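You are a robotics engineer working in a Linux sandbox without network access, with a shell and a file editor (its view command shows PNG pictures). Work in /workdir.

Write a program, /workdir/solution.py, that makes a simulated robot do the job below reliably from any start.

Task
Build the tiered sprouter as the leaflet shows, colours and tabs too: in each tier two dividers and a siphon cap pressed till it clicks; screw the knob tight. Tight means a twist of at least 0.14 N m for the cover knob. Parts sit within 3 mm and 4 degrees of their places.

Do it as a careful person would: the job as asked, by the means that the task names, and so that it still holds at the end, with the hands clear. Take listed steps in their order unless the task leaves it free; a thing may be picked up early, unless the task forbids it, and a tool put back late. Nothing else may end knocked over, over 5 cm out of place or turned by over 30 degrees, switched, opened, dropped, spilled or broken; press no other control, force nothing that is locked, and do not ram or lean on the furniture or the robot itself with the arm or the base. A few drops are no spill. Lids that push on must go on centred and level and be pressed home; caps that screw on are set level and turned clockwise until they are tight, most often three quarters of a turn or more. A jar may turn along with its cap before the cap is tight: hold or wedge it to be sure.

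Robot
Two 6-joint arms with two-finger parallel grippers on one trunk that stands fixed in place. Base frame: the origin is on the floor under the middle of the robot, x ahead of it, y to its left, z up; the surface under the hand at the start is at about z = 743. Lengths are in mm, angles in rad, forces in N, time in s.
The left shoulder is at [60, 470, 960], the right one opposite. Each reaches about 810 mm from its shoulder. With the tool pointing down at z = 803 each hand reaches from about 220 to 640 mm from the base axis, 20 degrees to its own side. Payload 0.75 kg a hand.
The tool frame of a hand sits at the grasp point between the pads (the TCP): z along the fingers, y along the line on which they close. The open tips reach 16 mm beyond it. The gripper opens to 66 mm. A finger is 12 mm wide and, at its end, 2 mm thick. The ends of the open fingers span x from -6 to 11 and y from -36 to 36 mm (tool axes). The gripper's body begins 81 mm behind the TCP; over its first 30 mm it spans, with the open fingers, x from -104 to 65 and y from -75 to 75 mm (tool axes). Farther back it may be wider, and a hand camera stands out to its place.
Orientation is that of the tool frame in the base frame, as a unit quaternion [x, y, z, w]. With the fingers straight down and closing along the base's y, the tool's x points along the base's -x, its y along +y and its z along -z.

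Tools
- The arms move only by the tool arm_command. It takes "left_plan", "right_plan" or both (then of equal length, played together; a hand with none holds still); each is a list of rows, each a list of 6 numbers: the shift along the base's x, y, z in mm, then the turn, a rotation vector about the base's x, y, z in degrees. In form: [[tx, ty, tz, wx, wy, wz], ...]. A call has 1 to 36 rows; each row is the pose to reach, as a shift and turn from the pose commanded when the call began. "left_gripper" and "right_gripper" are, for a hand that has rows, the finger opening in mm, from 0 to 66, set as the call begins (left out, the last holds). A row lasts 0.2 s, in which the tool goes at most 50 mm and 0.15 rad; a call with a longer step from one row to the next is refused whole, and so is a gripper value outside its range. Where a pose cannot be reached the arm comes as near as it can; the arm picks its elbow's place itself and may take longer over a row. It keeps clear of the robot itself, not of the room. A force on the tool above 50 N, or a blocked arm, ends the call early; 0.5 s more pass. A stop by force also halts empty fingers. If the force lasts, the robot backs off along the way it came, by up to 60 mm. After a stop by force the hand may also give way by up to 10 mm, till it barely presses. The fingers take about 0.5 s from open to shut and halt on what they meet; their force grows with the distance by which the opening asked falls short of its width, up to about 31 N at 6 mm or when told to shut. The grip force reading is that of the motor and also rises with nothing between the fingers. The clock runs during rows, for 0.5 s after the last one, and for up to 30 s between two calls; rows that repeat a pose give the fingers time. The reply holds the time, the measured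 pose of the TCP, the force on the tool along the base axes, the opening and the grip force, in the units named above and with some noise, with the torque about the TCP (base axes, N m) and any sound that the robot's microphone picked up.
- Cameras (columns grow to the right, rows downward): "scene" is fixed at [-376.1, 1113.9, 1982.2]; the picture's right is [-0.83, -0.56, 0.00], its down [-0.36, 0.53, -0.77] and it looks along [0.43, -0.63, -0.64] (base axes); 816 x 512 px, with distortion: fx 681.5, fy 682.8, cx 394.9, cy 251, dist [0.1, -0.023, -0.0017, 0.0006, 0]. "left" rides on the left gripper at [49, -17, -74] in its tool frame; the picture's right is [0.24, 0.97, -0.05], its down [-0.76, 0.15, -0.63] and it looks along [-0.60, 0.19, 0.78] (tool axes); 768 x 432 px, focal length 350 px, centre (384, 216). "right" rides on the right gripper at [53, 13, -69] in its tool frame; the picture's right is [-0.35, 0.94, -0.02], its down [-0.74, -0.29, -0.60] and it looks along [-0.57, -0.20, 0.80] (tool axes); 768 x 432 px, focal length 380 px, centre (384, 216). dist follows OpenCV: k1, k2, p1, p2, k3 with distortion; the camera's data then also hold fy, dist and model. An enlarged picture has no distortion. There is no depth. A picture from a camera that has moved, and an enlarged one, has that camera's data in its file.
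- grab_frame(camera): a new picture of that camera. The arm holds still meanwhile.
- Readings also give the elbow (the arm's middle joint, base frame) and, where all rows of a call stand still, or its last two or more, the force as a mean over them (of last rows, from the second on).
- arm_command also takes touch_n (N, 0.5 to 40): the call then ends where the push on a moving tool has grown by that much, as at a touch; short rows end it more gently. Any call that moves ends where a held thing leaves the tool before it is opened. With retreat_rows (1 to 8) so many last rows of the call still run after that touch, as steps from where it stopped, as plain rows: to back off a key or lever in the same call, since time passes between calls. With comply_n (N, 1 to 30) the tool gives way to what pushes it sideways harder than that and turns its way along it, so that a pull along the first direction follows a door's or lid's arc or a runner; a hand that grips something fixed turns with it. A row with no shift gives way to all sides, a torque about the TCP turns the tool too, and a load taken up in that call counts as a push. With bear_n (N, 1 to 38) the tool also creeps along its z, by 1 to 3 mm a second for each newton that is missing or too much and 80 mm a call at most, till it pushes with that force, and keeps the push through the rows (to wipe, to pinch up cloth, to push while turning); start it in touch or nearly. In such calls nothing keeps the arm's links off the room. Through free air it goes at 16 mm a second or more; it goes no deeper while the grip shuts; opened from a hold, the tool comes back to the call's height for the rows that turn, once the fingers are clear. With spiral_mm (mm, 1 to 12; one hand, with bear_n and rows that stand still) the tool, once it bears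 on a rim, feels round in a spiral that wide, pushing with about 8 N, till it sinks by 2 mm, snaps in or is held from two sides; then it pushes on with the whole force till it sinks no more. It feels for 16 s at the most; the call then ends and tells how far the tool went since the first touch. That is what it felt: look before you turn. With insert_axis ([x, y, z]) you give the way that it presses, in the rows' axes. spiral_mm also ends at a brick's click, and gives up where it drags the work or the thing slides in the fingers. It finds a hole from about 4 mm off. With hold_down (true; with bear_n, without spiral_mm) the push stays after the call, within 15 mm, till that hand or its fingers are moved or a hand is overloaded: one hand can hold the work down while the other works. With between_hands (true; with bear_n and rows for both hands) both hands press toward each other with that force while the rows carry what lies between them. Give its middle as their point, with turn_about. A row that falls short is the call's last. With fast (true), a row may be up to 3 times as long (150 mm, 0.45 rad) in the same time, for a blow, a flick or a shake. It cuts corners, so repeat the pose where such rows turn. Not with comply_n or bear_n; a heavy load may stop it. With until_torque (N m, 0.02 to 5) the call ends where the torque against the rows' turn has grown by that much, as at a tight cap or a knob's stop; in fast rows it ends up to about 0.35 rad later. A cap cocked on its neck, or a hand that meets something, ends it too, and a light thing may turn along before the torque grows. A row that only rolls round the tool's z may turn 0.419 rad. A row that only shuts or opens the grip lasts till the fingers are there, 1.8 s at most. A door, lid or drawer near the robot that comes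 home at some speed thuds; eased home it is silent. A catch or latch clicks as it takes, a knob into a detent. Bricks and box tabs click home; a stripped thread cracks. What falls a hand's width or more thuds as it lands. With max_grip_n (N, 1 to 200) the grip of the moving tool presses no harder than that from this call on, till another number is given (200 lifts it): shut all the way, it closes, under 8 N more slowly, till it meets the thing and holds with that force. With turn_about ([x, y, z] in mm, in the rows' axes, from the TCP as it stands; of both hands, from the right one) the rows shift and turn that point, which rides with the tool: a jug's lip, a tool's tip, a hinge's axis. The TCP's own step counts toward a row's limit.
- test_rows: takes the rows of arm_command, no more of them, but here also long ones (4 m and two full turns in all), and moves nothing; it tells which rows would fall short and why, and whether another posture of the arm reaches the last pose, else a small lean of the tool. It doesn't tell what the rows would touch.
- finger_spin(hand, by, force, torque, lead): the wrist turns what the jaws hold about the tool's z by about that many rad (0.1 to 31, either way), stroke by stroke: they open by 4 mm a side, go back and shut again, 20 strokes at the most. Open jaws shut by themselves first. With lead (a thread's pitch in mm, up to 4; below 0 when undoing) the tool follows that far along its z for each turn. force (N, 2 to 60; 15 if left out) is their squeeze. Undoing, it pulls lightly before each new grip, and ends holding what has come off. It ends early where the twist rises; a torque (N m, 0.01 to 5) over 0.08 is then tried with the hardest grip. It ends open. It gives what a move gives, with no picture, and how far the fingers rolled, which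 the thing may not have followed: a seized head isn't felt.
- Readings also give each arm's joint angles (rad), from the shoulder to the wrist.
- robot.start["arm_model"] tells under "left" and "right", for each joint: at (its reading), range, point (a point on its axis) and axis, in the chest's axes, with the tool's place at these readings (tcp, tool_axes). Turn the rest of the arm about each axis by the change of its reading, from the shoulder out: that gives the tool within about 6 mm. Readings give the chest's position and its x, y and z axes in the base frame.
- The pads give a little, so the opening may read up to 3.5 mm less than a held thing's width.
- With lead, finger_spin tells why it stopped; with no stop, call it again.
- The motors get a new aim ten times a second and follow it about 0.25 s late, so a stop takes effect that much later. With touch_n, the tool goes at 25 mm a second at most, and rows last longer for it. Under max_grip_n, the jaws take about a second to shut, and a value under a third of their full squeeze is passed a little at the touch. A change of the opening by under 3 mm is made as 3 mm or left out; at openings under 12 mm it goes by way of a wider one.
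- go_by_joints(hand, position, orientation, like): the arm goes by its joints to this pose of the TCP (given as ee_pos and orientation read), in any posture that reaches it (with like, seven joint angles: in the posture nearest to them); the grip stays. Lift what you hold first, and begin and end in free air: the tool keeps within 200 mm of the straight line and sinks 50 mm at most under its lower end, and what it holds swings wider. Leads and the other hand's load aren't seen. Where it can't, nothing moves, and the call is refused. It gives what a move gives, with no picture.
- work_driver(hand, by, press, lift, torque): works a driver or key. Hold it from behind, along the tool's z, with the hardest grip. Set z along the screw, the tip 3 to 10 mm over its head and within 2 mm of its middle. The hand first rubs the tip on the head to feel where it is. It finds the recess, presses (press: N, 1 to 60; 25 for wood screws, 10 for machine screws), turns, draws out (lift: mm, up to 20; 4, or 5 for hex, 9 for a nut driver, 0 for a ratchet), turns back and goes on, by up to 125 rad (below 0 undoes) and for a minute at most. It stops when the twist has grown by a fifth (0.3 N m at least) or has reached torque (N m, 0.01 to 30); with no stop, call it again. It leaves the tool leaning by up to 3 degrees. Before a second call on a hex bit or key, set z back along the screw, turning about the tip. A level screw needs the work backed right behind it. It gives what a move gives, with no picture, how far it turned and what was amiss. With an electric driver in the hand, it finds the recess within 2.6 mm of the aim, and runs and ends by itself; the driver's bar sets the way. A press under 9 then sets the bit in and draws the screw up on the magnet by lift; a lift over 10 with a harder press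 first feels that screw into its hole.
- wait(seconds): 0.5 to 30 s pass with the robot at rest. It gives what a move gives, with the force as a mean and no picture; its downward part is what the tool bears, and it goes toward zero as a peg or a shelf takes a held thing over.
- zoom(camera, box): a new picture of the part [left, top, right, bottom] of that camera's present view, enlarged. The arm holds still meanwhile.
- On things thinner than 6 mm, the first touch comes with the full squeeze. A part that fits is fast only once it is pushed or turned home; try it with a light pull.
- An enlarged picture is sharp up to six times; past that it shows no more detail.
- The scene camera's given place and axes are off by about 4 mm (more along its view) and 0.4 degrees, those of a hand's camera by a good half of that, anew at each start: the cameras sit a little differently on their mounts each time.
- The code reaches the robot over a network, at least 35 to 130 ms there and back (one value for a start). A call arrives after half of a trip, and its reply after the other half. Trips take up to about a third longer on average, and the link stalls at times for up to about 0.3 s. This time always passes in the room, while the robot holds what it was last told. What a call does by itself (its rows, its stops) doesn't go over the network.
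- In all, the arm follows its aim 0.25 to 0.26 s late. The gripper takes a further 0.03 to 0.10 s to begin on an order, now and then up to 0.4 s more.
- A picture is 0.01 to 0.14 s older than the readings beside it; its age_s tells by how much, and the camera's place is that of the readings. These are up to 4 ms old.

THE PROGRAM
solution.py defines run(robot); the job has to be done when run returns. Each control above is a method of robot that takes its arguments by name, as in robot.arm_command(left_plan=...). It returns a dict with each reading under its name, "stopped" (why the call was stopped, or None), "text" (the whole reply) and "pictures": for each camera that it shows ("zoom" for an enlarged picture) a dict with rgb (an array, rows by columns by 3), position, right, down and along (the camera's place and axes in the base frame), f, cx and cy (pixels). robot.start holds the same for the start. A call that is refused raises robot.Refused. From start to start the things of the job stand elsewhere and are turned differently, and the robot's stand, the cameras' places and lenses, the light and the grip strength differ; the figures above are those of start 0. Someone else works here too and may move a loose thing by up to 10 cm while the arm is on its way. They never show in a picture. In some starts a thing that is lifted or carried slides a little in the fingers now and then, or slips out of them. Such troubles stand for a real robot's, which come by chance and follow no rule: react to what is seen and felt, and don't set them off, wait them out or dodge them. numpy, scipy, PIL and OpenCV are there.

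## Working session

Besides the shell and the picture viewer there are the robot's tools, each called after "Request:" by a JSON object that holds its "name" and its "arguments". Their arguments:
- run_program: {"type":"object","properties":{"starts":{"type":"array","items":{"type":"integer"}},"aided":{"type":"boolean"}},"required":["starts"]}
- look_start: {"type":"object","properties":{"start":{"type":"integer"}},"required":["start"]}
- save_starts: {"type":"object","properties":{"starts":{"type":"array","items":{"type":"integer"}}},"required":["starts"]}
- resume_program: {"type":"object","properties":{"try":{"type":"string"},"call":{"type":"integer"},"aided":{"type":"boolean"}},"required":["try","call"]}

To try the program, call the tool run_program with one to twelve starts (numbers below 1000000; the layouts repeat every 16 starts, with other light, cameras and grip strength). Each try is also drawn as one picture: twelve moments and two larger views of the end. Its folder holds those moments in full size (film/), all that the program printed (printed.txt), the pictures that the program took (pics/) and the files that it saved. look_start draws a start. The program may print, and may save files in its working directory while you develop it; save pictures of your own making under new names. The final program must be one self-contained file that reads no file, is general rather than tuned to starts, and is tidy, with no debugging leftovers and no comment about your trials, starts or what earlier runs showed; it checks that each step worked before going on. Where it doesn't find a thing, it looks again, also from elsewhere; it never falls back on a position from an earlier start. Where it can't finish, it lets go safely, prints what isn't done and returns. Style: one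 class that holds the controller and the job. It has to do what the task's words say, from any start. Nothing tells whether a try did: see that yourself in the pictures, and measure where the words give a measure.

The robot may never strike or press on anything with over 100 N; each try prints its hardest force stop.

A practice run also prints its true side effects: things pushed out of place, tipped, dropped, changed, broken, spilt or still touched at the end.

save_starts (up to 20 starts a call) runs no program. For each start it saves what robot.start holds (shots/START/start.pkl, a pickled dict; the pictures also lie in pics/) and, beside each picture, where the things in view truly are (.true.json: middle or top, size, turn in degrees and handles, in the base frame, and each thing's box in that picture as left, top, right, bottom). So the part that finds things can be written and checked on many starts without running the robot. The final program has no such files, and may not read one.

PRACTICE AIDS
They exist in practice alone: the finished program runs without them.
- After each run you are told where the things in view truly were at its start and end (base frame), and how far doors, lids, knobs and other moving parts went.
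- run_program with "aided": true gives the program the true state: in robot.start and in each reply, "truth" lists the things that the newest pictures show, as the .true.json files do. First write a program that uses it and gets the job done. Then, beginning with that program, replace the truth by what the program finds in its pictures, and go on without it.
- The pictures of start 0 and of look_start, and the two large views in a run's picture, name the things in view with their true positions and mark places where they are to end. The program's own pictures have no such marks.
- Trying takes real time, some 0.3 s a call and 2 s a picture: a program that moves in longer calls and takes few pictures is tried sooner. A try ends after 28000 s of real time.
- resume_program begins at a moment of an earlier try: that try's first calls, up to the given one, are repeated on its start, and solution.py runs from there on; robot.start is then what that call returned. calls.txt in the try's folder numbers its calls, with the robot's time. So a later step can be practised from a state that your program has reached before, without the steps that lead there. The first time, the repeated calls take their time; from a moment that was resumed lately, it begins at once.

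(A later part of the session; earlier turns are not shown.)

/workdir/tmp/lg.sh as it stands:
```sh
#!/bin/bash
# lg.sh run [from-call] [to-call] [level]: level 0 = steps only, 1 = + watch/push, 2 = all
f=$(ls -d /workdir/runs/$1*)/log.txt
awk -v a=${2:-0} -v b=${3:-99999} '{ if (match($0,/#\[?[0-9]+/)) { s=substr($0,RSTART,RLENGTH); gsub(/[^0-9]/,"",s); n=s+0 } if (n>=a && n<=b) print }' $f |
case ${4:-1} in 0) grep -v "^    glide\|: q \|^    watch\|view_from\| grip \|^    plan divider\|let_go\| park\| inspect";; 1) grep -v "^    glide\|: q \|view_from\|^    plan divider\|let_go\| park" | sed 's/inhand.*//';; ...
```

```bash
cd /workdir; W=160 tmp/lg.sh 046_start53 349 420 2 | head -70; tail -5 runs/046_start53/log.txt
```

```text
  #349 arm_command: stopped in row 7 (right hand): the held thing left the tool; the commanded pose is now the measured one heard: thud
    !! lag [-573. -386.  693. -117. -290.  880.] [ 3.   1.3 -0.1]
    #350 grip (0,) w 0.0 N 18.4 F [1.9 1.1 1.9]
#350 t=551 lose divider 2
#350 t=551 put_back right
  #350 seat FAILED
#350 t=551 raise_divider divider 2
#350 t=551 lose fallen divider
#350 t=551 search ['fallen divider'] .
#350 t=551 view_from right [528.15, -299.31, 748.75] 330 68
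  #[353] r fallen divider: q 0.80 sc 0.87 sh 1.00 su 6 at [ 520. -367.  745.] err [ -3.6 -10.4 -11.7] yaw 3.6 tilt 27.0/58
  #[353] r fallen divider: q 0.76 sc 0.79 sh 1.00 su 7 at [ 522. -371.  737.] err [ -1.9 -13.9 -20.1] yaw -15.8 tilt 49.2/58
  #[353] r fallen divider: q 0.78 sc 0.85 sh 1.00 su 2 at [ 520. -367.  747.] err [ -4.1 -10.  -10.4] yaw 3.3 tilt 28.3/58
#353 t=554 inspect fallen divider
#353 t=554 view_from right [520.35, -367.36, 745.33] 170 62 0.22
  #[355] r fallen divider: q 0.88 sc 0.88 sh 1.00 su 19 at [ 517. -364.  757.] err [-7.  -6.5 -0.4] yaw -0.4 tilt 27.9/58
    mark fallen divider 0.0 1.0  
#355 t=562 view_from right [517.04, -363.54, 756.64] 170 62 1.13
  #[357] r fallen divider: q 0.90 sc 0.91 sh 0.90 su 1 at [ 517. -364.  756.] err [-6.6 -6.6 -0.7] yaw -0.5 tilt 28.1/58
    mark fallen divider 1.0 2.0  
    plan fallen divider: right cost 16.6 tilts 30 46 w 24.6 goal [340. 180. 860.] lean 45 yaw 60 cpu 0.1
    plan fallen divider None
#357 t=566 pick .
  #[359] r fallen divider: q 0.92 sc 0.91 sh 1.00 su 2 at [ 517. -363.  756.] err [-7.  -6.2 -0.7] yaw -0.8 tilt 28.1/58
    glide x3 off [-0.8 -0.1 -0.5] [-0.1  0.2  0. ] F [ 0.2 -0.4  0.1] w 37.1
  #[363] r fallen divider: q 0.90 sc 0.91 sh 1.00 su 2 at [ 517. -363.  756.] err [-7.1 -6.1 -0.9] yaw -0.8 tilt 28.1/58
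    glide x3 off [ 1.7 -0.2  3.3] [ 0.8 -0.6 -0.1] F [-5.8 -2.8 11. ] w 36.5
    #367 grip (0,) w 14.4 N 26.2 F [-1.8  0.5 14. ]
    #368 grip ((36.644698220014696),) w 34.6 N 0.0 F [-0.5  2.8 12.4]
    glide x1 off [ 0.6  0.3 -1.8] [-0.4 -0.3  0.2] F [ 5.5 -0.8 -3.6] w 36.5
#369 t=588 lose fallen divider
  #369 pick FAILED
#369 t=588 add ['divider 2'] yellow tier [24.0, 0.0, 8.0]
#369 t=588 search ['divider 2'] .
#369 t=588 view_from right [528.24, -299.33, 748.7] 330 68
  #[371] r divider 2: q 0.00 sc 0.00 sh 0.00 su 0 at [ 794. -114.  761.] err [268.2 195.8   9. ] yaw -59.0 tilt 0.0/90
#371 t=590 view_from right [450.0, -300.0, 748.7] 330 68
  #[373] r divider 2: q 0.36 sc 0.31 sh 0.91 su 8 at [ 730. -107.  767.] err [203.7 203.3  15.3] yaw 17.4 tilt 4.1/90
  #[373] r divider 2: q 0.27 sc 0.32 sh 0.91 su 1 at [738. -96. 763.] err [212.2 214.   10.8] yaw 13.0 tilt 1.7/90
  #[373] r divider 2: q 0.32 sc 0.30 sh 1.00 su 6 at [ 782. -123.  763.] err [256.3 187.   10.7] yaw -49.9 tilt 2.2/90
  #[373] r divider 2: q 0.00 sc 0.00 sh 0.00 su 0 at [776. -25. 763.] err [250.  285.3  11.3] yaw -45.2 tilt 1.0/90
#373 t=594 view_from right [540.0, -220.0, 748.7] 330 68
  #[375] r divider 2: q 0.48 sc 0.58 sh 1.00 su 5 at [802. -26. 764.] err [275.6 284.1  11.7] yaw -55.5 tilt 4.5/90
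  #[375] r divider 2: q 0.29 sc 0.31 sh 1.00 su 3 at [ 790. -116.  763.] err [264.3 193.9  10.6] yaw -56.9 tilt 3.0/90
  #[375] r divider 2: q 0.38 sc 0.29 sh 1.00 su 4 at [736. -99. 767.] err [210.  211.1  15.1] yaw 17.4 tilt 3.8/90
  #[375] r divider 2: q 0.34 sc 0.26 sh 1.00 su 4 at [742. -88. 762.] err [216.1 221.6   9.8] yaw 25.9 tilt 3.6/90
#375 t=599 view_from right [560.0, -390.0, 748.7] 330 68
#377 t=604 view_from right [400.0, -240.0, 748.7] 330 68
  #[379] r orange tier: q 0.90 sc 0.73 sh 0.73 su 5 at [ 382. -209.  769.] err [-7.1 -7.2 -0.8] yaw -1.4 tilt 0.2/0
  #[379] r divider 2: q 0.43 sc 0.38 sh 0.93 su 9 at [ 721. -101.  768.] err [194.9 208.6  15.9] yaw 21.9 tilt 1.0/90
  #[379] r divider 2: q 0.30 sc 0.36 sh 1.00 su 1 at [ 734. -104.  761.] err [207.9 206.2   8.6] yaw 19.8 tilt 0.7/90
#379 t=608 view_from right [430.0, -410.0, 748.67] 330 68
  #[381] r divider 2: q 0.36 sc 0.27 sh 0.84 su 8 at [ 507. -327.  757.] err [-14.2  -2.3  -5.2] yaw -0.2 tilt 7.4/0
#381 t=614 view_from right [310.0, -270.0, 748.67] 330 68
  #[383] r orange tier: q 0.90 sc 0.67 sh 1.00 su 4 at [ 382. -209.  769.] err [-7.1 -7.1 -0.7] yaw -1.4 tilt 0.2/0
#383 t=618 view_from right [450.0, -540.0, 748.76] 330 68
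#385 t=624 view_from right [320.0, -450.0, 748.76] 330 68
#387 t=627 view_from right [580.0, -10.0, 748.76] 330 68
  #[389] r divider 2: q 0.38 sc 0.53 sh 1.00 su 20 at [799. -34. 766.] err [273.4 276.4  14.4] yaw -68.9 tilt 12.2/90
#389 t=632 view_from left [420.0, 10.0, 748.76] 330 68
  #[392] l divider 2: q 0.34 sc 0.38 sh 1.00 su 6 at [731. -60. 767.] err [205.5 250.   14.7] yaw 21.4 tilt 1.6/90
  #[392] l divider 2: q 0.38 sc 0.41 sh 1.00 su 3 at [743. -72. 762.] err [217.1 238.1   9.5] yaw 27.4 tilt 4.0/90
#392 t=638 view_from right [330.0, -10.0, 748.76] 330 68
#392 t=638 park left
  #[395] r orange tier: q 0.85 sc 0.80 sh 0.63 su 3 at [ 382. -209.  769.] err [-7.1 -7.1 -0.7] yaw -1.4 tilt 0.2/0
  #[395] r yellow tier: q 0.88 sc 0.69 sh 0.59 su 8 at [377.  35. 833.] err [-1.9 -7.  -1.1] yaw -1.2 tilt 0.2/0
  #[395] r cover: q 0.84 sc 0.43 sh 0.86 su 1 at [547. 244. 765.] err [ 0.9 -7.9 -0.7] yaw -0.3 tilt 0.1/0
  #[395] r divider 2: q 0.34 sc 0.58 sh 1.00 su 10 at [267.  33. 767.] err [-81.  -19.4 -31.8] yaw 11.8 tilt 10.4/0
#395 t=649 view_from left [540.0, 220.0, 748.94] 330 68
  #[397] l cover: q 0.98 sc 0.98 sh 0.94 su 0 at [547. 244. 765.] err [ 0.9 -7.9 -0.7] yaw -0.3 tilt 0.1/0
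    if s.n >= getattr(Tap, 'limit', 1e9): raise TimeoutError('call limit')
                                          ^^^^^^^^^^^^^^^^^^^^^^^^^^^^^^^^
TimeoutError: call limit

END 600 1013.1 cpu 116.362160827
```

```bash
cd /workdir && ls && ls runs | tail -20 && wc dev/*.py && df -h . | tail -1
```

```text
dev
mk.sh
pics
runs
shots
solution.py
start0
tmp
041_start42
041_start45
041_start46
041_start47
042_start33
042_start40
042_start43
042_start44
042_start48
042_start49
042_start50
042_start52
042_start53
042_start54
042_start61
042_start62
043_start62
044_start54
045_start54
046_start53
   149   1411  11565 dev/dbg.py
   126    380   8015 dev/fit0.py
    72    210   3908 dev/kin.py
   472   3094  22949 dev/p1.py
   441   2999  26212 dev/p2.py
   289   2084  18010 dev/p3.py
   152    906   8346 dev/p4.py
   532   3238  29405 dev/p5.py
   158    783   7815 dev/p6.py
  2391  15105 136225 total
/dev/vda        252G   18G   64G  22% /
```

```bash
cd /workdir && W=160 tmp/lg.sh 046_start53 420 600 1 | head -150
```

```text
    mark fallen divider 1.0 2.0  
    plan fallen divider: right cost 19.1 tilts 22 46 w 24.6 goal [340. 180. 860.] lean 45 yaw 60 cpu 0.1
    plan fallen divider None
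#421 t=712 pick .
    #429 grip ((36.633995510208),) w 36.8 N 0.1 F [-4.4 -3.6 18.7]
#430 t=726 lose fallen divider
  #430 pick FAILED
#430 t=726 restage []
#430 t=726 search ['divider 2'] .
  #475 search FAILED
#475 t=832 raise_divider divider 2
#475 t=832 lose fallen divider
#475 t=832 search ['fallen divider'] .
#477 t=837 inspect fallen divider
    mark fallen divider 0.0 1.0  
    mark fallen divider 1.0 2.0  
    plan fallen divider: right cost 23.9 tilts 9 46 w 24.6 goal [340. 180. 860.] lean 45 yaw 90 cpu 0.1
    plan fallen divider None
#481 t=848 pick .
    #490 grip (0,) w 23.7 N 26.2 F [-1.8 -0.7  7.9]
#493 t=868 restage ['divider 2']
#493 t=868 pick .
    #501 grip (0,) w 3.2 N 25.7 F [-3.1  1.5  1.9]
    #503 grip ((36.609236157082634),) w 36.5 N 0.0 F [0.6 1.  1.3]
#506 t=892 set_down . [380.0, 236.0, 749.0]
    #512 grip ((17.1015197366697),) w 17.0 N 0.1 F [-2.2  1.5  1.5]
    #514 grip (66.0,) w 65.9 N 0.1 F [ 0.   1.2 -3.7]
#517 t=911 pick .
    #525 grip (0,) w 3.2 N 25.8 F [-0.5  0.2  2.5]
#526 t=924 seat . 1
    watch True off [-3.2  1.9 59.3] [-2.8 -0.5 -1. ] 
#530 t=927 thread . 32 1
#530 t=927 line_up . 38 [0.0, 0.0, 0.0] False
    watch True off [-0.5 -0.7 40. ] [0.  0.2 0.2] 
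    #543 stir 3: moved [ 1.2  0.1 -0.6] h 32.6 -> 32.0 off [ 1.5 -0.1] F [1.8 0.1 8.2]
    #544 stir 4.5: moved [-1.5  0.2 -1.4] h 32.0 -> 30.6 off [-0.1  0.2] F [ 1.4 -0.6  7.5]
    watch True off [ 0.  -1.8 32.1] [-4.8 -0.1  0.6] 
    #546 past 32 False: h 30.6 top 30.9 -> 35.6 off [-0.1  0.2] -> [ 1.1 -1.4]
#546 t=947 line_up . 38 [0.0, 0.0, 0.0] True
    watch True off [ 0.7  1.5 38.9] [ 0.5 -0.1  0.3] 
    #557 stir 3: moved [-0.7  0.  -2.7] h 33.4 -> 30.7 off [0.4 0.8] F [5.  1.6 9.6]
    #558 stir 4.5: moved [-0.6  1.4 -0.6] h 30.7 -> 30.1 off [-0.3  2.1] F [-6.8  0.8  5.5]
    watch True off [-0.8  0.3 31.5] [-4.4  0.4  0.1] 
    #560 past 32 False: h 30.1 top 30.6 -> 34.7 off [-0.3  2.1] -> [-0.8 -0.2]
#560 t=964 line_up . 38 [0.0, 1.0, 0.0] True
    watch True off [-1.   0.2 38.6] [0.4 0.  0.3] 
    #570 stir 3: moved [ 0.1  0.2 -1.5] h 34.6 -> 33.2 off [0.7 1.5] F [0.6 0.1 5.9]
    #571 stir 4.5: moved [-0.8 -0.5 -1.4] h 33.2 -> 31.8 off [-0.2  1. ] F [ 1.2 -0.1  7.6]
    #571 past 32 False: h 31.8 top 32.5 -> 32.5 off [-0.2  1. ] -> [-0.2  1. ]
#571 t=981 line_up . 38 [0.0, -1.0, 0.0] True
    watch True off [ 0.6 -1.6 38.1] [-2.2  0.1  0.1] 
    watch True off [ 0.2  0.  38.7] [0.4 0.1 0.3] 
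    #586 stir 3: moved [ 0.9 -0.2 -0.3] h 32.5 -> 32.2 off [ 1.9 -1.7] F [-6.6  0.7  5.2]
    #587 stir 4.5: moved [-2.   1.4 -2.9] h 32.2 -> 29.4 off [-0.5 -0.2] F [-8.9  1.2  2.6]
    watch True off [ 0.1  0.3 30.2] [-2.6  0.6  0.4] 
    #589 past 32 False: h 29.4 top 29.8 -> 31.8 off [-0.5 -0.2] -> [-0.1  0.3]
#589 t=1001 line_up . 38 [1.0, 0.0, 0.0] True
    watch True off [ 1.5 -0.9 38.8] [-0.7 -0.  -0.1] 
    #595 stir 3: moved [ 0.1  0.6 -2.5] h 31.2 -> 28.8 off [1.3 0.9] F [-3.3 -0.6  3.1]
    watch True off [ 1.6  0.4 29.9] [-2.1  0.4 -0.3] 
    #597 past 32 False: h 28.8 top 28.9 -> 31.0 off [1.3 0.9] -> [1.  1.4]
    #598 stir 4.5: moved [-1.6 -0.9 -4.5] h 29.1 -> 24.8 off [-0.9  0.6] F [ 1.8 -0.9  0.7]
Traceback (most recent call last):
  File "solution.py", line 2189, in run
    try: exec(MAIN, {**globals(), "b": b})
         ~~~~^^^^^^^^^^^^^^^^^^^^^^^^^^^^^
  File "<string>", line 1, in <module>
  File "solution.py", line 2166, in g
    r = f(s, *a, **k)
  File "solution.py", line 2000, in add
    if self.pick(move) and self.seat(move, spreads.pop(0)):
                           ~~~~~~~~~^^^^^^^^^^^^^^^^^^^^^^
  File "solution.py", line 2166, in g
    r = f(s, *a, **k)
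  File "solution.py", line 1866, in seat
    if not (arm.held and self.lower(move, spread * (1.6 if thing in self.large else 1))):
                         ~~~~~~~~~~^^^^^^^^^^^^^^^^^^^^^^^^^^^^^^^^^^^^^^^^^^^^^^^^^^^^
  File "solution.py", line 1698, in lower
    if not (self.holding(move) and self.watch(move) and all(self.thread(move, gate, spread) for gate in gates)):
                                                        ~~~^^^^^^^^^^^^^^^^^^^^^^^^^^^^^^^^^^^^^^^^^^^^^^^^^^^
  File "solution.py", line 1698, in <genexpr>
    if not (self.holding(move) and self.watch(move) and all(self.thread(move, gate, spread) for gate in gates)):
                                                            ~~~~~~~~~~~^^^^^^^^^^^^^^^^^^^^
  File "solution.py", line 2166, in g
    r = f(s, *a, **k)
  File "solution.py", line 1687, in thread
    if (self.misfit(move).height < gate - depth or not radius) and self.is_past(move, gate):
                                                                   ~~~~~~~~~~~~^^^^^^^^^^^^
  File "solution.py", line 2128, in is_past
    m = s.misfit(move); R = turn(Z, move.arm.joints[0])[:2, :2]; o = (s.pose(move.thing) - s.over(move))[:2, 3] @ R; r = Builder.is_past(s, move, gate)
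                                                                                                                         ~~~~~~~~~~~~~~~^^^^^^^^^^^^^^^
  File "solution.py", line 1672, in is_past
    self.watch(move, True)
    ~~~~~~~~~~^^^^^^^^^^^^
  File "solution.py", line 2144, in watch
    r = Builder.watch(s, move, *a); m = change_between(move.place, inv(s.pose(move.support)) @ s.pose(move.thing))
  File "solution.py", line 1612, in watch
    views = [self.look(arm, [move.support, move.thing], 10) for arm in (self.watcher(move), move.arm)]
             ~~~~~~~~~^^^^^^^^^^^^^^^^^^^^^^^^^^^^^^^^^^^^^
  File "solution.py", line 2084, in look
    v = Builder.look(s, arm, *a, **k); v.n = s.robot.n
  File "solution.py", line 638, in look
    reply = self.robot.zoom(camera=arm.name, box=box) if box else self.robot.grab_frame(camera=arm.name)
                                                                  ~~~~~~~~~~~~~~~~~~~~~^^^^^^^^^^^^^^^^^
  File "solution.py", line 2062, in call
    if s.n >= getattr(Tap, 'limit', 1e9): raise TimeoutError('call limit')
                                          ^^^^^^^^^^^^^^^^^^^^^^^^^^^^^^^^
TimeoutError: call limit

END 600 1013.1 cpu 116.362160827
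```

```bash
cd /workdir && cat dev/p5.py
```

```text
    # ------------------------------------------------------------ choosing grips and places

    def holds(self, thing):
        """Ways to take a thing as it lies: tool poses in its frame, and the width that each spans."""
        model, pose = thing.model, self.pose(thing)
        if model.twins is not None or lean(pose) < .3:
            grips = self.sized(model.grips) @ shift(*-TIP)
            if thing.parent in self.arms:
                beside = apply(inv(self.pose(thing.parent)) @ pose @ grips, [TIP, (0, 0, -30)])[..., X] - TIP[X]
                grips = grips[abs(beside).min(1) > 40]
            return grips, np.full(len(grips), model.across * self.size())
        tilts = np.arange(-45, 46, 7.5)
        heading = np.arctan2(pose[Y, Z], pose[X, Z])
        yaws = around(16 if lean(pose) > 2.8 else 4 if abs(lean(pose) - pi / 2) < .3 else 2)
        tips = shift((5 * abs(np.sin(radians(tilts))) - 6) * np.tan(radians(tilts))) @ pinches(shift(z=-6), tilts)
        grips = product(inv(pose) @ shift(*self.middle(thing)), turn(Z, heading + yaws), tips @ shift(*-TIP))
        return grips, np.where(abs(grips[:, Z, Y]) > .7, model.height, model.across) * self.size()

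    @staticmethod
    def in_hand(thing, grips):
        """The grips, with a round thing's frame turned about its axis so that it lines up with the fingers."""
        if thing.model.twins is not None:
            return grips
        roll = np.where(abs(grips[:, Z, Y]) > .7, np.arctan2(grips[:, Y, Z], grips[:, X, Z]),
                        np.arctan2(-grips[:, X, Y], grips[:, Y, Y]))
        return turn(Z, -roll) @ grips

    def effort(self, arm, poses):
        """The cost of holding the tool at the poses and a little above them."""
        return ((self.solve(arm, poses)[1] + self.solve(arm, shift(z=45) @ poses)[1]) / 2 + 2 * (pi - lean(poses)) ** 2
                + norm(poses[:, :2, 3] - arm.shoulder[:2], axis=1) / 500)

    def crowding(self, arm, poses, opening, thing):
        room = self.clearance(arm, poses, opening, but=thing)
        return (np.maximum(7 - room.fingers, 0) / 4) ** 3 + (np.maximum(16 - room.body, 0) / 8) ** 3

    def plan(self, thing, goals, costs=0., limit=25., but=None):
        """The cheapest way to carry the thing to one of the goal poses, with any free arm but one, or None.

        The more often a grip on the thing has failed, the more the choice varies.
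        """
        takes, widths = self.holds(thing)
        grips, best = self.in_hand(thing, takes), Record(cost=limit, arm=None)
        gapes = widths + thing.model.gape - thing.model.across
        for arm, gape in [(arm, gape) for arm in self.arms if not arm.held and arm is not but for gape in set(gapes)]:
            taking = np.where(gapes == gape, self.effort(arm, self.pose(thing) @ takes), np.inf)
            taking += min(thing.fumbles, 3) * np.random.default_rng(thing.fumbles).random(len(takes))
            usable = np.flatnonzero(taking < best.cost)
            taking[usable] += self.crowding(arm, self.pose(thing) @ takes[usable], gape, thing)
            usable = np.argsort(taking)[:min((taking < best.cost).sum(), 12000 // len(goals))]
            leaves = product(goals, grips[usable])
            totals = self.effort(arm, leaves) + (np.resize(costs, len(goals))[:, None] + taking[usable]).ravel()
            for batch in np.array_split(np.argsort(totals), len(totals) // 60 + 1):
                if not len(batch) or totals[batch[0]] >= best.cost:
                    break
                totals[batch] += self.crowding(arm, leaves[batch], gape, thing)
                if totals[batch].min() < best.cost:
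                    goal, grip = divmod(batch[totals[batch].argmin()], len(usable))
                    best = Record(cost=totals[batch].min(), arm=arm, thing=thing, goal=goals[goal], gape=gape,
                                  take=takes[usable[grip]], grip=grips[usable[grip]], width=widths[usable[grip]])
        return best if best.arm else None

    def room_round(self, points, but):
        """How far points lie, seen from above, from all known things but one."""
        taken = np.zeros(CELLS.shape[:2], 'u1')
        for thing in self.known():
            if thing is not but:
                fill_hull(taken, ((apply(self.placing(thing), thing.model.corners)[:, :2] - MAP_LOW) / MAP_CELL)[:, ::-1], 1)
        return self.distance_to(taken > 0, points)

    def evenness(self, points):
        """How far the bare table or the bare board reaches round the points."""
        return np.max([self.distance_to(self.ground_votes.argmax(0) != kind, points) for kind in (TABLE, BOARD)], 0)

    def free_spots(self, thing, arm):
        """A few places on even, bare ground in easy reach of the arm."""
        kinds, even = self.ground_votes.argmax(0), self.evenness(CELLS)
        cost = (6 * ramp(even, 30, 8) ** 2 + 3 * ramp(self.room_round(CELLS, thing), 90, 0) ** 2
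                + 9 * ramp(self.beyond(CELLS), 0, 60) ** 2 + norm(CELLS - self.middle(thing)[:2], axis=2) / 400)
        reach = norm(CELLS - arm.shoulder[:2], axis=2)
        cost += ((reach - 390) / 130) ** 2
        cost[(even < 10) | (reach > 560)] = np.inf
        spots, costs = [], []
        while len(spots) < 5 and np.isfinite(cost).any():
            cell = np.unravel_index(cost.argmin(), cost.shape)
            spots.append(shift(*CELLS[cell], self.level(self.board if kinds[cell] == BOARD else self.table)))
            costs.append(cost[cell])
            cost[norm(CELLS - CELLS[cell], axis=2) < 45] = np.inf
        return np.reshape(spots, (-1, 4, 4)), np.array(costs)

    def resting_places(self, thing, arm):
        """Poses in which to let a thing go on the ground, those into which it settles from them, and their costs."""
        spots, costs = self.free_spots(thing, arm)
        leans = radians([(0, 0), (-8, 0), (8, 0), (-16, 0), (16, 0), (-90, -90), (90, 90), (-105, -90), (105, 90)])
        leans = leans if thing.model.twins is None else leans[:1]
        goals, rests = (product(spots, turn(Z, around(12)), turn(Y, angles)) for angles in leans.T)
        for poses in (goals, rests):
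            poses[:, Z, 3] += poses[:, Z, 3] - apply(self.placing(thing, poses), thing.model.corners)[..., Z].min(1)
        points = apply(self.placing(thing, rests), np.vstack([thing.model.corners * share for share in (.35, .7, 1)]))
        return goals, rests, (np.repeat(costs, 12 * len(leans)) + 15 * (lean(goals) - lean(rests)) ** 2
                              + 30 * ramp(self.room_round(points, thing).min(1), 20, 0)
                              + 10 * ramp(self.evenness(points).min(1), 10, 0))

    def site_cost(self, poses):
        """How awkward it would be for the arms to build on a base at these poses."""
        left, right = (norm(poses[:, :2, 3] - arm.shoulder[:2], axis=1) for arm in self.arms)
        crosswise = abs((unit(poses[:, :2, 3] - self.right.shoulder[:2]) * poses[:, :2, X]).sum(1))
        rim = apply(self.placing(self.base, poses), np.vstack([rounded(78, 58, 6, 0)[::4], circle(58, 0, count=4)]))
        return ((np.maximum(left - 510, 0) / 35) ** 2 + 2 * ramp(left, 535, 550) + (np.maximum(right - 560, 0) / 70) ** 2
                + (np.maximum(right - 540, 0) * crosswise / 25) ** 2 + 12 * ramp(np.minimum(left, right), 530, 560) ** 2
                + 4 * ramp(self.room_round(rim, self.base).min(1), 35, 0) ** 2)

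    def sites(self):
        """Poses for the base on bare table, and their costs."""
        here = self.pose(self.base)
        under = gap_to(BASE, apply(inv(self.placing(self.base)), np.dstack([CELLS, CELLS[..., 0] * 0 + here[Z, 3]]))) < 10
        blocked = (self.ground_votes.argmax(0) != TABLE) & ~under | (self.ground_votes.argmax(0) == BOARD) & ~under
        blocked = cv2.morphologyEx(blocked.astype('u1'), cv2.MORPH_OPEN, np.ones((5, 5))) > 0
        poses = product(shift(*np.meshgrid(np.arange(280, 520, 10), np.arange(-100, 130, 10)), here[Z, 3]),
                        turn(Z, around(24)))
        corners = apply(self.placing(self.base, poses), block(np.linspace(-78, 78, 9), np.linspace(-58, 58, 7), (0,)))
        costs = (self.site_cost(poses) + 20 * ramp(self.distance_to(blocked, corners).min(1), 14, -2) ** 2
                 + 20 * ramp(self.beyond(poses[:, :3, 3]), -55, -20) ** 2
                 + norm(poses[:, :3, 3] - here[:3, 3], axis=1) / 200 + .3 * (1 - poses[:, :3, X] @ here[:3, X]))
        order = np.argsort(costs)[:40]
        return poses[order], costs[order]

    # ------------------------------------------------------------ handling

    def make_way(self, arm, pose):
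        """Takes the other hand away if it is empty and near the pose."""
        other = self.other(arm)
        if not other.held and norm((apply(self.pose(other), (0, 0, -90)) - apply(pose, (0, 0, -90)))[:2]) < 200:
            self.park(other)

    def pick(self, move):
        """Takes the thing from the ground or the other hand. False if it has gone or isn't in the fingers."""
        arm, thing, giver = move.arm, move.thing, move.thing.parent
        pose = self.pose(thing) @ move.take
        up = unit((0, 0, 1) - pose[Z, Y] * pose[:3, Y])
        self.make_way(arm, pose)
        self.travel(arm, shift(*15 * up) @ pose @ shift(z=-42), OPEN)
        for height in (24, 0):
            seen = self.track(thing, [self.look(arm, [thing])], (1.5, 1.5, .3, 0, 0, .02), .55)
            thing.doubted = bool(height) and not (seen or thing.doubted)
            if thing.doubted:
                self.lose(thing)
                return False
            self.glide(arm, shift(*height * up) @ self.pose(thing) @ move.take, tries=3, tolerance=.8, opening=move.gape)
        if norm((self.pose(thing) @ move.take - self.pose(arm))[:3, 3]) < 7:
            self.grip(arm, 0)
        if not max(.4 * move.width, move.width - 4) < arm.width < 1.05 * move.width + 2.8:
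            self.grip(arm, move.gape)
            self.glide(arm, shift(*40 * up) @ self.pose(arm))
            thing.fumbles += 1
            self.lose(thing)
            return False
        arm.held, arm.move, move.origin, move.bias = thing, move, self.pose(thing), arm.bias.copy()
        self.put(thing, arm, self.pose(arm) @ inv(move.grip), GRASP, apply(self.pose(arm), TIP))
        if giver in self.arms:
            self.release(giver.move)
            giver.held = None
            self.glide(giver, self.pose(giver) @ shift(z=-50))
            self.park(giver)
        self.glide(arm, shift(z=25) @ self.pose(arm), tries=3, tolerance=4)
        return self.holding(move)

    def holding(self, move):
        """Whether the thing is still between the fingers."""
        if move.arm.held and move.arm.width < .5 * move.width:
            move.arm.held = None
            self.lose(move.thing)
        return move.arm.held is not None

    def carrying(self, move, pose):
        """The tool's pose that gives the held thing this one, or as nearly as level as the arm can reach."""
        grip = inv(self.pose(move.thing)) @ self.pose(move.arm)
        swing = change_between(pose @ grip, pose @ move.grip) * (0, 0, 0, 1, 1, 1)
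        poses = np.array([nudged(pose, share * swing) @ grip for share in np.linspace(0, 1, 9)])
        return poses[np.argmax(np.r_[np.isfinite(self.solve(move.arm, poses[:-1])[1]), True])]

    def let_go(self, move, parent, pose, deviations):
        arm = move.arm
        self.release(move)
        arm.held, arm.bias = None, move.bias
        self.put(move.thing, parent, pose, deviations)
        self.glide(arm, shift(z=45) @ self.pose(arm))

    def set_down(self, move, rest):
        """Puts the held thing on the ground at the goal, from where it settles into the resting pose."""
        arm, thing = move.arm, move.thing
        self.make_way(arm, self.carrying(move, move.goal))
        self.travel(arm, self.carrying(move, shift(z=18) @ move.goal))
        if not self.holding(move):
            return False
        if thing is not self.base:
            self.track_held(thing, [self.look(arm, [thing])])
        self.glide(arm, self.carrying(move, shift(z=6) @ move.goal))
        self.glide(arm, self.carrying(move, shift(z=-1.5) @ move.goal), .1, free=False)
        surface, rise, tipped = self.resting(thing)
        self.let_go(move, surface, rest, (3, 3, min(rise, 1.5), .005, .005, .05))
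        self.anchor(thing, arm.camera)
        self.grip(arm, OPEN)
        if not self.track(thing, [self.look(arm, [thing])], least=.7):
            self.lose(thing)
        return thing.known

    def put_back(self, arm):
        """Sets what the arm holds down where it came from; a divider, whose rack is narrow, goes on bare ground."""
        if arm.held:
            move = arm.move
            move.goal = move.origin
            if move.thing.model is DIVIDER:
                goals, _, costs = self.resting_places(move.thing, arm)
                costs += self.effort(arm, goals @ move.grip) + self.crowding(arm, goals @ move.grip, move.gape, move.thing)
                move.goal = goals[costs.argmin()]
            self.set_down(move, move.goal)

    def stand_by(self, move):
        """Puts the free hand where it sees the support and is out of the working hand's way."""
        watcher = self.other(move.arm)
        point = apply(self.placing(move.support), (0, 0, -15 if move.thing is self.knob else 30))
        self.make_way(watcher, shift(*point) @ DOWN)
        sweep = turn(Z, around(10 if move.thing is self.knob else 1))
        move.arm.bound_for = product(shift(z=(0, 45, 90)), self.over(move), sweep, move.grip)
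        corners = move.thing.model.corners
        details = apply(self.placing(move.thing, self.over(move)), block(*np.linspace(corners.min(0), corners.max(0), 3).T))
        self.view_from(watcher, point, 310, 40, self.outward(watcher, point), details)
        move.arm.bound_for = []

    def watcher(self, move):
        """The free arm, back at its post if it had to make way."""
        if self.other(move.arm).parked:
            self.stand_by(move)
        return self.other(move.arm)

    def find_stack(self, move):
        """Makes sure, before the working hand shades it, of where the stack stands."""
        watcher = self.watcher(move)
        for least, elevation, swing in ((.55, 55, 0), (.45, 65, .7), (.4, 50, -.7), (.35, 75, 0)):
            self.loosen(self.base, SKID)
            if self.track(move.support, [self.look(watcher, [move.support])], least=least):
                return
            point = self.middle(move.support)
            self.view_from(watcher, point, 380, elevation, self.outward(watcher, point) + swing)
            view, memory = self.look(watcher), self.remember(self.base)
            self.loosen(self.base, (40, 40, 0, 0, 0, .2))
            if not self.relocate(move.support, view, 140):
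                self.recall(self.base, memory)
                self.loosen(self.base, 4 * SKID)
                self.track(move.support, [view])
            self.stand_by(move)
        raise RuntimeError(f'the {move.support.name} was not found again')

    def watch(self, move, touched=False):
        """Measures with both cameras how the thing stands to its support. False if it isn't seen."""
        views = [self.look(arm, [move.support, move.thing], 10) for arm in (self.watcher(move), move.arm)]
        slack = 4 if touched else 1
        found = self.track_held(move.thing, views, slack) if move.arm.held else self.track(move.thing, views, least=.45)
        if found and move.support is not self.base:
            for slack in (.2 * slack, 3):
                self.loosen(self.base, slack * SKID)
                if self.track(move.support, views, least=.4):
                    break
        return found

    def over(self, move, height=0.):
        """The thing's pose at some height over its place."""
        return self.pose(move.support) @ shift(z=height * self.size()) @ move.place

    def misfit(self, move):
        """How far the thing is beside its place, how high over it its highest foot is, and how much it leans."""
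        model, miss = move.thing.model, change_between(self.over(move), self.pose(move.thing))
        corners = apply(inv(self.over(move)) @ self.placing(move.thing), model.corners)
        return Record(aside=norm(miss[:2]) + (model.twins is not None) * model.radius * abs(miss[5]) / 2,
                      height=miss[Z] / self.size(), top=(corners[:, Z] / self.size() - model.corners[:, Z]).max(),
                      lean=norm(miss[3:5]))

    def steer(self, move, height, pace, aside=UPRIGHT, **options):
        self.glide(move.arm, self.carrying(move, self.over(move, height) @ aside), pace, **options)

    def line_up(self, move, height, aside, touched):
        """Brings the held thing, by sight, level and to some height over its place. False if it is lost or stays askew."""
        for _ in range(3):
            self.steer(move, height, .2, aside, tries=2, tolerance=1)
            if not (self.holding(move) and self.watch(move, touched)):
                break
            if self.misfit(move).aside < 3 and self.misfit(move).lean < .03:
                break
        return self.holding(move) and self.misfit(move).lean < .08

    def close_in(self, move, gate, aside):
        """Brings the held thing, by the joint readings, to where sinking a little takes it through the gate."""
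        slope = at_point(joint_twists(links(move.arm.shoulder, move.arm.joints)), self.over(move, gate)[:3, 3])[:3, 1]
        drift = slope[:2] / slope[Z]
        for step in range(7):
            miss = change_between(self.over(move, gate) @ aside, self.pose(move.thing))
            if step and norm(miss[:2] - drift * miss[Z]) + move.thing.model.radius * abs(miss[5]) / 2 < .45 + .05 * step:
                break
            above = np.clip(miss[Z] - 1.2, 2, 5)
            self.glide(move.arm, self.carrying(move, shift(*drift * above, above) @ self.over(move, gate) @ aside), .1)

    def knob_caught(self, move):
        """Whether the held knob has caught on its thread: then the cover follows a light pull."""
        arm, start = move.arm, self.pose(move.arm)
        self.glide(arm, shift(z=4) @ start, .05, tries=2, tolerance=.6, free=False)
        lift, level, memory = self.level(arm) - start[Z, 3], self.level(self.cover), self.remember(self.cover)
        self.track(self.cover, [self.look(one, [self.cover]) for one in self.arms], (.7, .7, 4, .02, .02, .005), .4)
        rise = self.level(self.cover) - level
        self.recall(self.cover, memory)
        self.glide(arm, start, .05, free=False)
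        return rise > max(lift / 2, 1)

    def is_past(self, move, gate):
        """Whether the held thing has got below the height at which its way is narrow."""
        if self.misfit(move).top < gate - 1 or move.thing is self.knob:
            self.watch(move, True)
        if move.thing is self.knob:
            return self.knob_caught(move) or self.misfit(move).top < gate - 3.5
        return self.misfit(move).top < gate - 1.8

    def thread(self, move, gate, spread):
        """Tries, a little differently each time, to get the held thing through a narrow part of its way."""
        for attempt, aside in enumerate(shift(*spread * FEELERS.T)):
            if not self.line_up(move, gate + 6, aside, attempt > 0):
                return False
            self.close_in(move, gate, aside)
            self.sink(move.arm, self.misfit(move).height - gate + 5)
            for depth, radius in zip((3.3, 2.6, 2.6, 2.6), (*move.thing.model.stirs, 0)):
                if not self.holding(move):
                    return False
                if (self.misfit(move).height < gate - depth or not radius) and self.is_past(move, gate):
                    return True
                if radius:
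                    back = (self.over(move) @ aside - self.pose(move.thing))[:2, 3]
                    self.stir(move.arm, radius, (*.7 * back, -.6))
        return False

    def lower(self, move, spread):
        """Brings the held thing down to its place on the support."""
        gates = move.thing.model.gates
        self.travel(move.arm, self.carrying(move, self.over(move, gates[0] + 22)))
        if not (self.holding(move) and self.watch(move) and all(self.thread(move, gate, spread) for gate in gates)):
            return False
        if move.thing is self.knob:
            return True
        self.steer(move, -1.5, .08, free=False)
        for push in (12, 17):
            if self.holding(move) and self.misfit(move).height > 2.5:
                self.bear(move.arm, push)
        return self.holding(move) and self.misfit(move).height < 3.2

    def snap(self, arm):
        """Pushes down harder and harder till a click is heard, or till the fingers slide."""
        level = self.level(arm)
        for push in (16, 23, 30, 36, 41):
            if not self.clicked() and not arm.adrift and self.level(arm) > level - 4:
                self.bear(arm, push)

    def clicked(self):
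        return 'snap' in self.sounds or 'click' in self.sounds

    def approach(self, move):
        """Brings the handier hand, as upright as it can be, over a thing that stands in its place."""
        grips = self.holds(move.thing)[0]
        poses = self.over(move) @ grips
        costs = np.array([self.solve(arm, shift(z=12) @ poses)[1] + self.crowding(arm, poses, move.gape, move.thing)
                          + 20 * (pi - lean(poses)) + (arm is not move.arm) for arm in self.arms])
        side, grip = np.unravel_index(costs.argmin(), costs.shape)
        changed, move.arm, move.grip = self.arms[side] is not move.arm, self.arms[side], grips[grip]
        if changed:
            self.stand_by(move)
        self.travel(move.arm, self.over(move, 45) @ move.grip, move.gape)

    def press(self, move, push):
        """Presses on a cap's bevel with both fingertips, which centre on it and drive it down as they close."""
        arm, pose = move.arm, self.over(move, 10.5) @ move.grip
        self.glide(arm, shift(z=8) @ pose, tries=2, tolerance=1, opening=22 * self.size())
        self.glide(arm, pose, .1, tries=4)
        self.grip(arm, 13 * self.size())
        self.sink(arm, 5)
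        for force in (12, push):
            self.bear(arm, force)
        self.grip(arm, 9.5 * self.size())
        self.snap(arm)
        self.grip(arm, 14 * self.size())
        self.release(move)
        self.glide(arm, shift(z=35) @ pose)

    def click_home(self, move):
        """Presses the held cap, which is on its stem, till it clicks: in the grip, then from above."""
        self.snap(move.arm)
        self.let_go(move, move.support, self.over(move), (.5, .5, .5, .008, .008, 0))
        for push in (15, 21, 27, 18, 31):
            if self.clicked():
                return True
            self.approach(move)
            self.find_stack(move)
            if not self.watch(move, True):
                self.lose(move.thing)
                return False
            self.press(move, push)
        return self.clicked()

    def watch_knob(self, move):
        """Measures the stack, which may have turned along, and the knob's height. False if the knob isn't seen."""
        views = [self.look(self.watcher(move), [*self.tiers, self.knob], 20), self.look(move.arm)]
        turning = np.eye(len(self.state))[self.base.at[5]]
        for slack, angle in ((.5, 0), (3, 0), (10, -.12), (10, -.3), (20, -.5), (20, -.7)):
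            self.loosen(self.base, slack * SKID)
            if self.track(self.cover, views, (1.5, 1.5, .2, .002, .002, .01), guess=angle * turning):
                break
        for tier in self.tiers[::-1]:
            self.track(tier, views[:1], 1.5 * SKID, .4)
        return self.track(self.knob, views, (.1, .1, 1, 0, 0, 0), .5)

    def shear(self):
        """The shift that would bring the cover straight over the lowest tier."""
        return (self.pose(self.tiers[0]) - self.pose(self.cover))[:3, 3] * (1, 1, 0)

    def take_knob(self, move, roll):
        """Grips the knob on its stud with the wrist at this roll, drawing it a little toward the base's middle."""
        arm, shear = move.arm, self.shear()
        pose = shift(*shear / max(2, norm(shear))) @ self.over(move, self.misfit(move).height) @ move.grip
        self.follow(arm, [np.r_[arm.joints[:5], roll]])
        self.glide(arm, pose @ turn(Z, roll - self.solve(arm, pose)[0][5]), tries=4, tolerance=.6)
        self.grip(arm, 0)

    def release(self, move):
        self.follow(move.arm, [move.arm.joints], free=False)
        self.grip(move.arm, move.gape)

    def roll(self, arm, angle):
        """Turns the wrist clockwise and returns the twist that is felt."""
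        self.send(arm, [arm.aim + (0, 0, 0, 0, 0, angle)])
        return self.reply[f'{arm.name}_torque'][Z]

    def stroke(self, move, idle):
        """Turns the knob as far as the wrist goes, in short steps when its seat is near. True once it resists."""
        arm = move.arm
        step = 2 * ROLL / (3 if self.misfit(move).height > 2.8 else 24)
        self.sink(arm, 1.5)
        for _ in range(round((ROLL - arm.joints[5]) / step)):
            if self.roll(arm, step) > idle + .06 and np.mean([self.roll(arm, .02) for _ in range(2)]) > idle + .05:
                return True
        return False

    def tighten(self, move, idle):
        """Twists the seated knob, and bears down if need be so that the stack does not turn along. True once tight."""
        arm, twists, level, width = move.arm, [0, 0], self.level(move.arm), move.arm.width
        for more in (0, 7, 0, 6, 6):
            if arm.joints[5] > ROLL or self.level(arm) < level - 6 or arm.width < width - 1:
                break
            if more:
                self.bear(arm, arm.force[Z] + more, 0)
            twists += [self.roll(arm, .04) - idle for _ in range(3)]
            if np.mean(twists[-3:]) > 1.5 * TIGHT:
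                break
        return np.convolve(twists, np.ones(3) / 3).max() > 1.25 * TIGHT

    def straighten(self, move):
        """Takes up the play that the turning has left between the tiers."""
        for _ in range(3):
            if norm(self.shear()) > 1.3:
                self.take_knob(move, np.clip(move.arm.joints[5], -2, 2))
                self.watch_knob(move)
                if norm(self.shear()) > 1:
                    self.glide(move.arm, shift(*self.shear()) @ self.pose(move.arm), .05, tries=2, free=False)
                self.release(move)
                self.watch_knob(move)

    def screw(self, move):
        """Lets go of the knob on its stud and screws it down, stroke by stroke. False if it has come off."""
        self.let_go(move, self.cover, self.over(move, 7), (.3, .3, 1.5, .01, .01, 0))
        self.approach(move)
        if pi - lean(move.grip) > .01:
            raise RuntimeError('the knob is too far away to be turned')
        arm, seen, tight, idle = move.arm, self.watch_knob(move), False, None
        for _ in range(14):
            if tight or not seen:
                break
            self.take_knob(move, -ROLL)
            idle = np.mean([self.roll(arm, .04) for _ in range(6)][1:]) if idle is None else idle
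            tight = self.stroke(move, idle) and self.tighten(move, idle)
            self.release(move)
            seen = self.watch_knob(move)
        if tight:
            self.straighten(move)
        self.release(move)
        self.glide(arm, shift(z=45) @ self.pose(arm))
        if not (tight or seen):
            self.lose(self.knob)
        elif not tight or self.misfit(move).height > 2.5:
            raise RuntimeError('the knob does not screw down tight')
        return tight

    def hold_aside(self, move):
        """Takes the held thing away from over the stack."""
        arm, point = move.arm, self.middle(move.support)
        if norm((self.middle(move.thing) - point)[:2]) < 130:
            clear = move.thing.model.gates[0] + 25
            self.glide(arm, shift(z=max(clear - self.misfit(move).height, 0)) @ self.pose(arm), .15)
            self.travel(arm, shift(*180 * unit((arm.shoulder - point)[:2])) @ self.over(move, clear) @ move.grip)

    def seat(self, move, spread):
        """Sets the held thing into its place, or back on the ground if it won't go in. Tells whether it sits right."""
        arm, thing = move.arm, move.thing
        self.sounds = ''
        self.hold_aside(move)
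        self.find_stack(move)
        if not (arm.held and self.lower(move, spread * (1.6 if thing in self.large else 1))):
            if arm.held:
                self.hold_aside(move)
            self.put_back(arm)
            return False
        if thing is self.knob:
            return self.screw(move)
        if thing.model is CAP:
            return self.click_home(move)
        self.let_go(move, move.support, self.pose(thing), (1, 1, 1.5, .02, .02, .01))
        self.grip(arm, OPEN)
        if not self.watch(move, True):
            self.view_from(arm, self.middle(thing), 250, 60)
            self.loosen(thing, (2, 2, 3, .05, .05, .03))
            if not self.watch(move, True):
                return False
        if self.misfit(move).aside > 6.5 or self.misfit(move).top > 4:
            return False
        aside = change_between(self.over(move), self.pose(thing)) * (.7, .7, 0, 0, 0, .7)
        self.put(thing, move.support, nudged(self.over(move), aside), (.7, .7, .2, .001, .001, .005))
        return True
```

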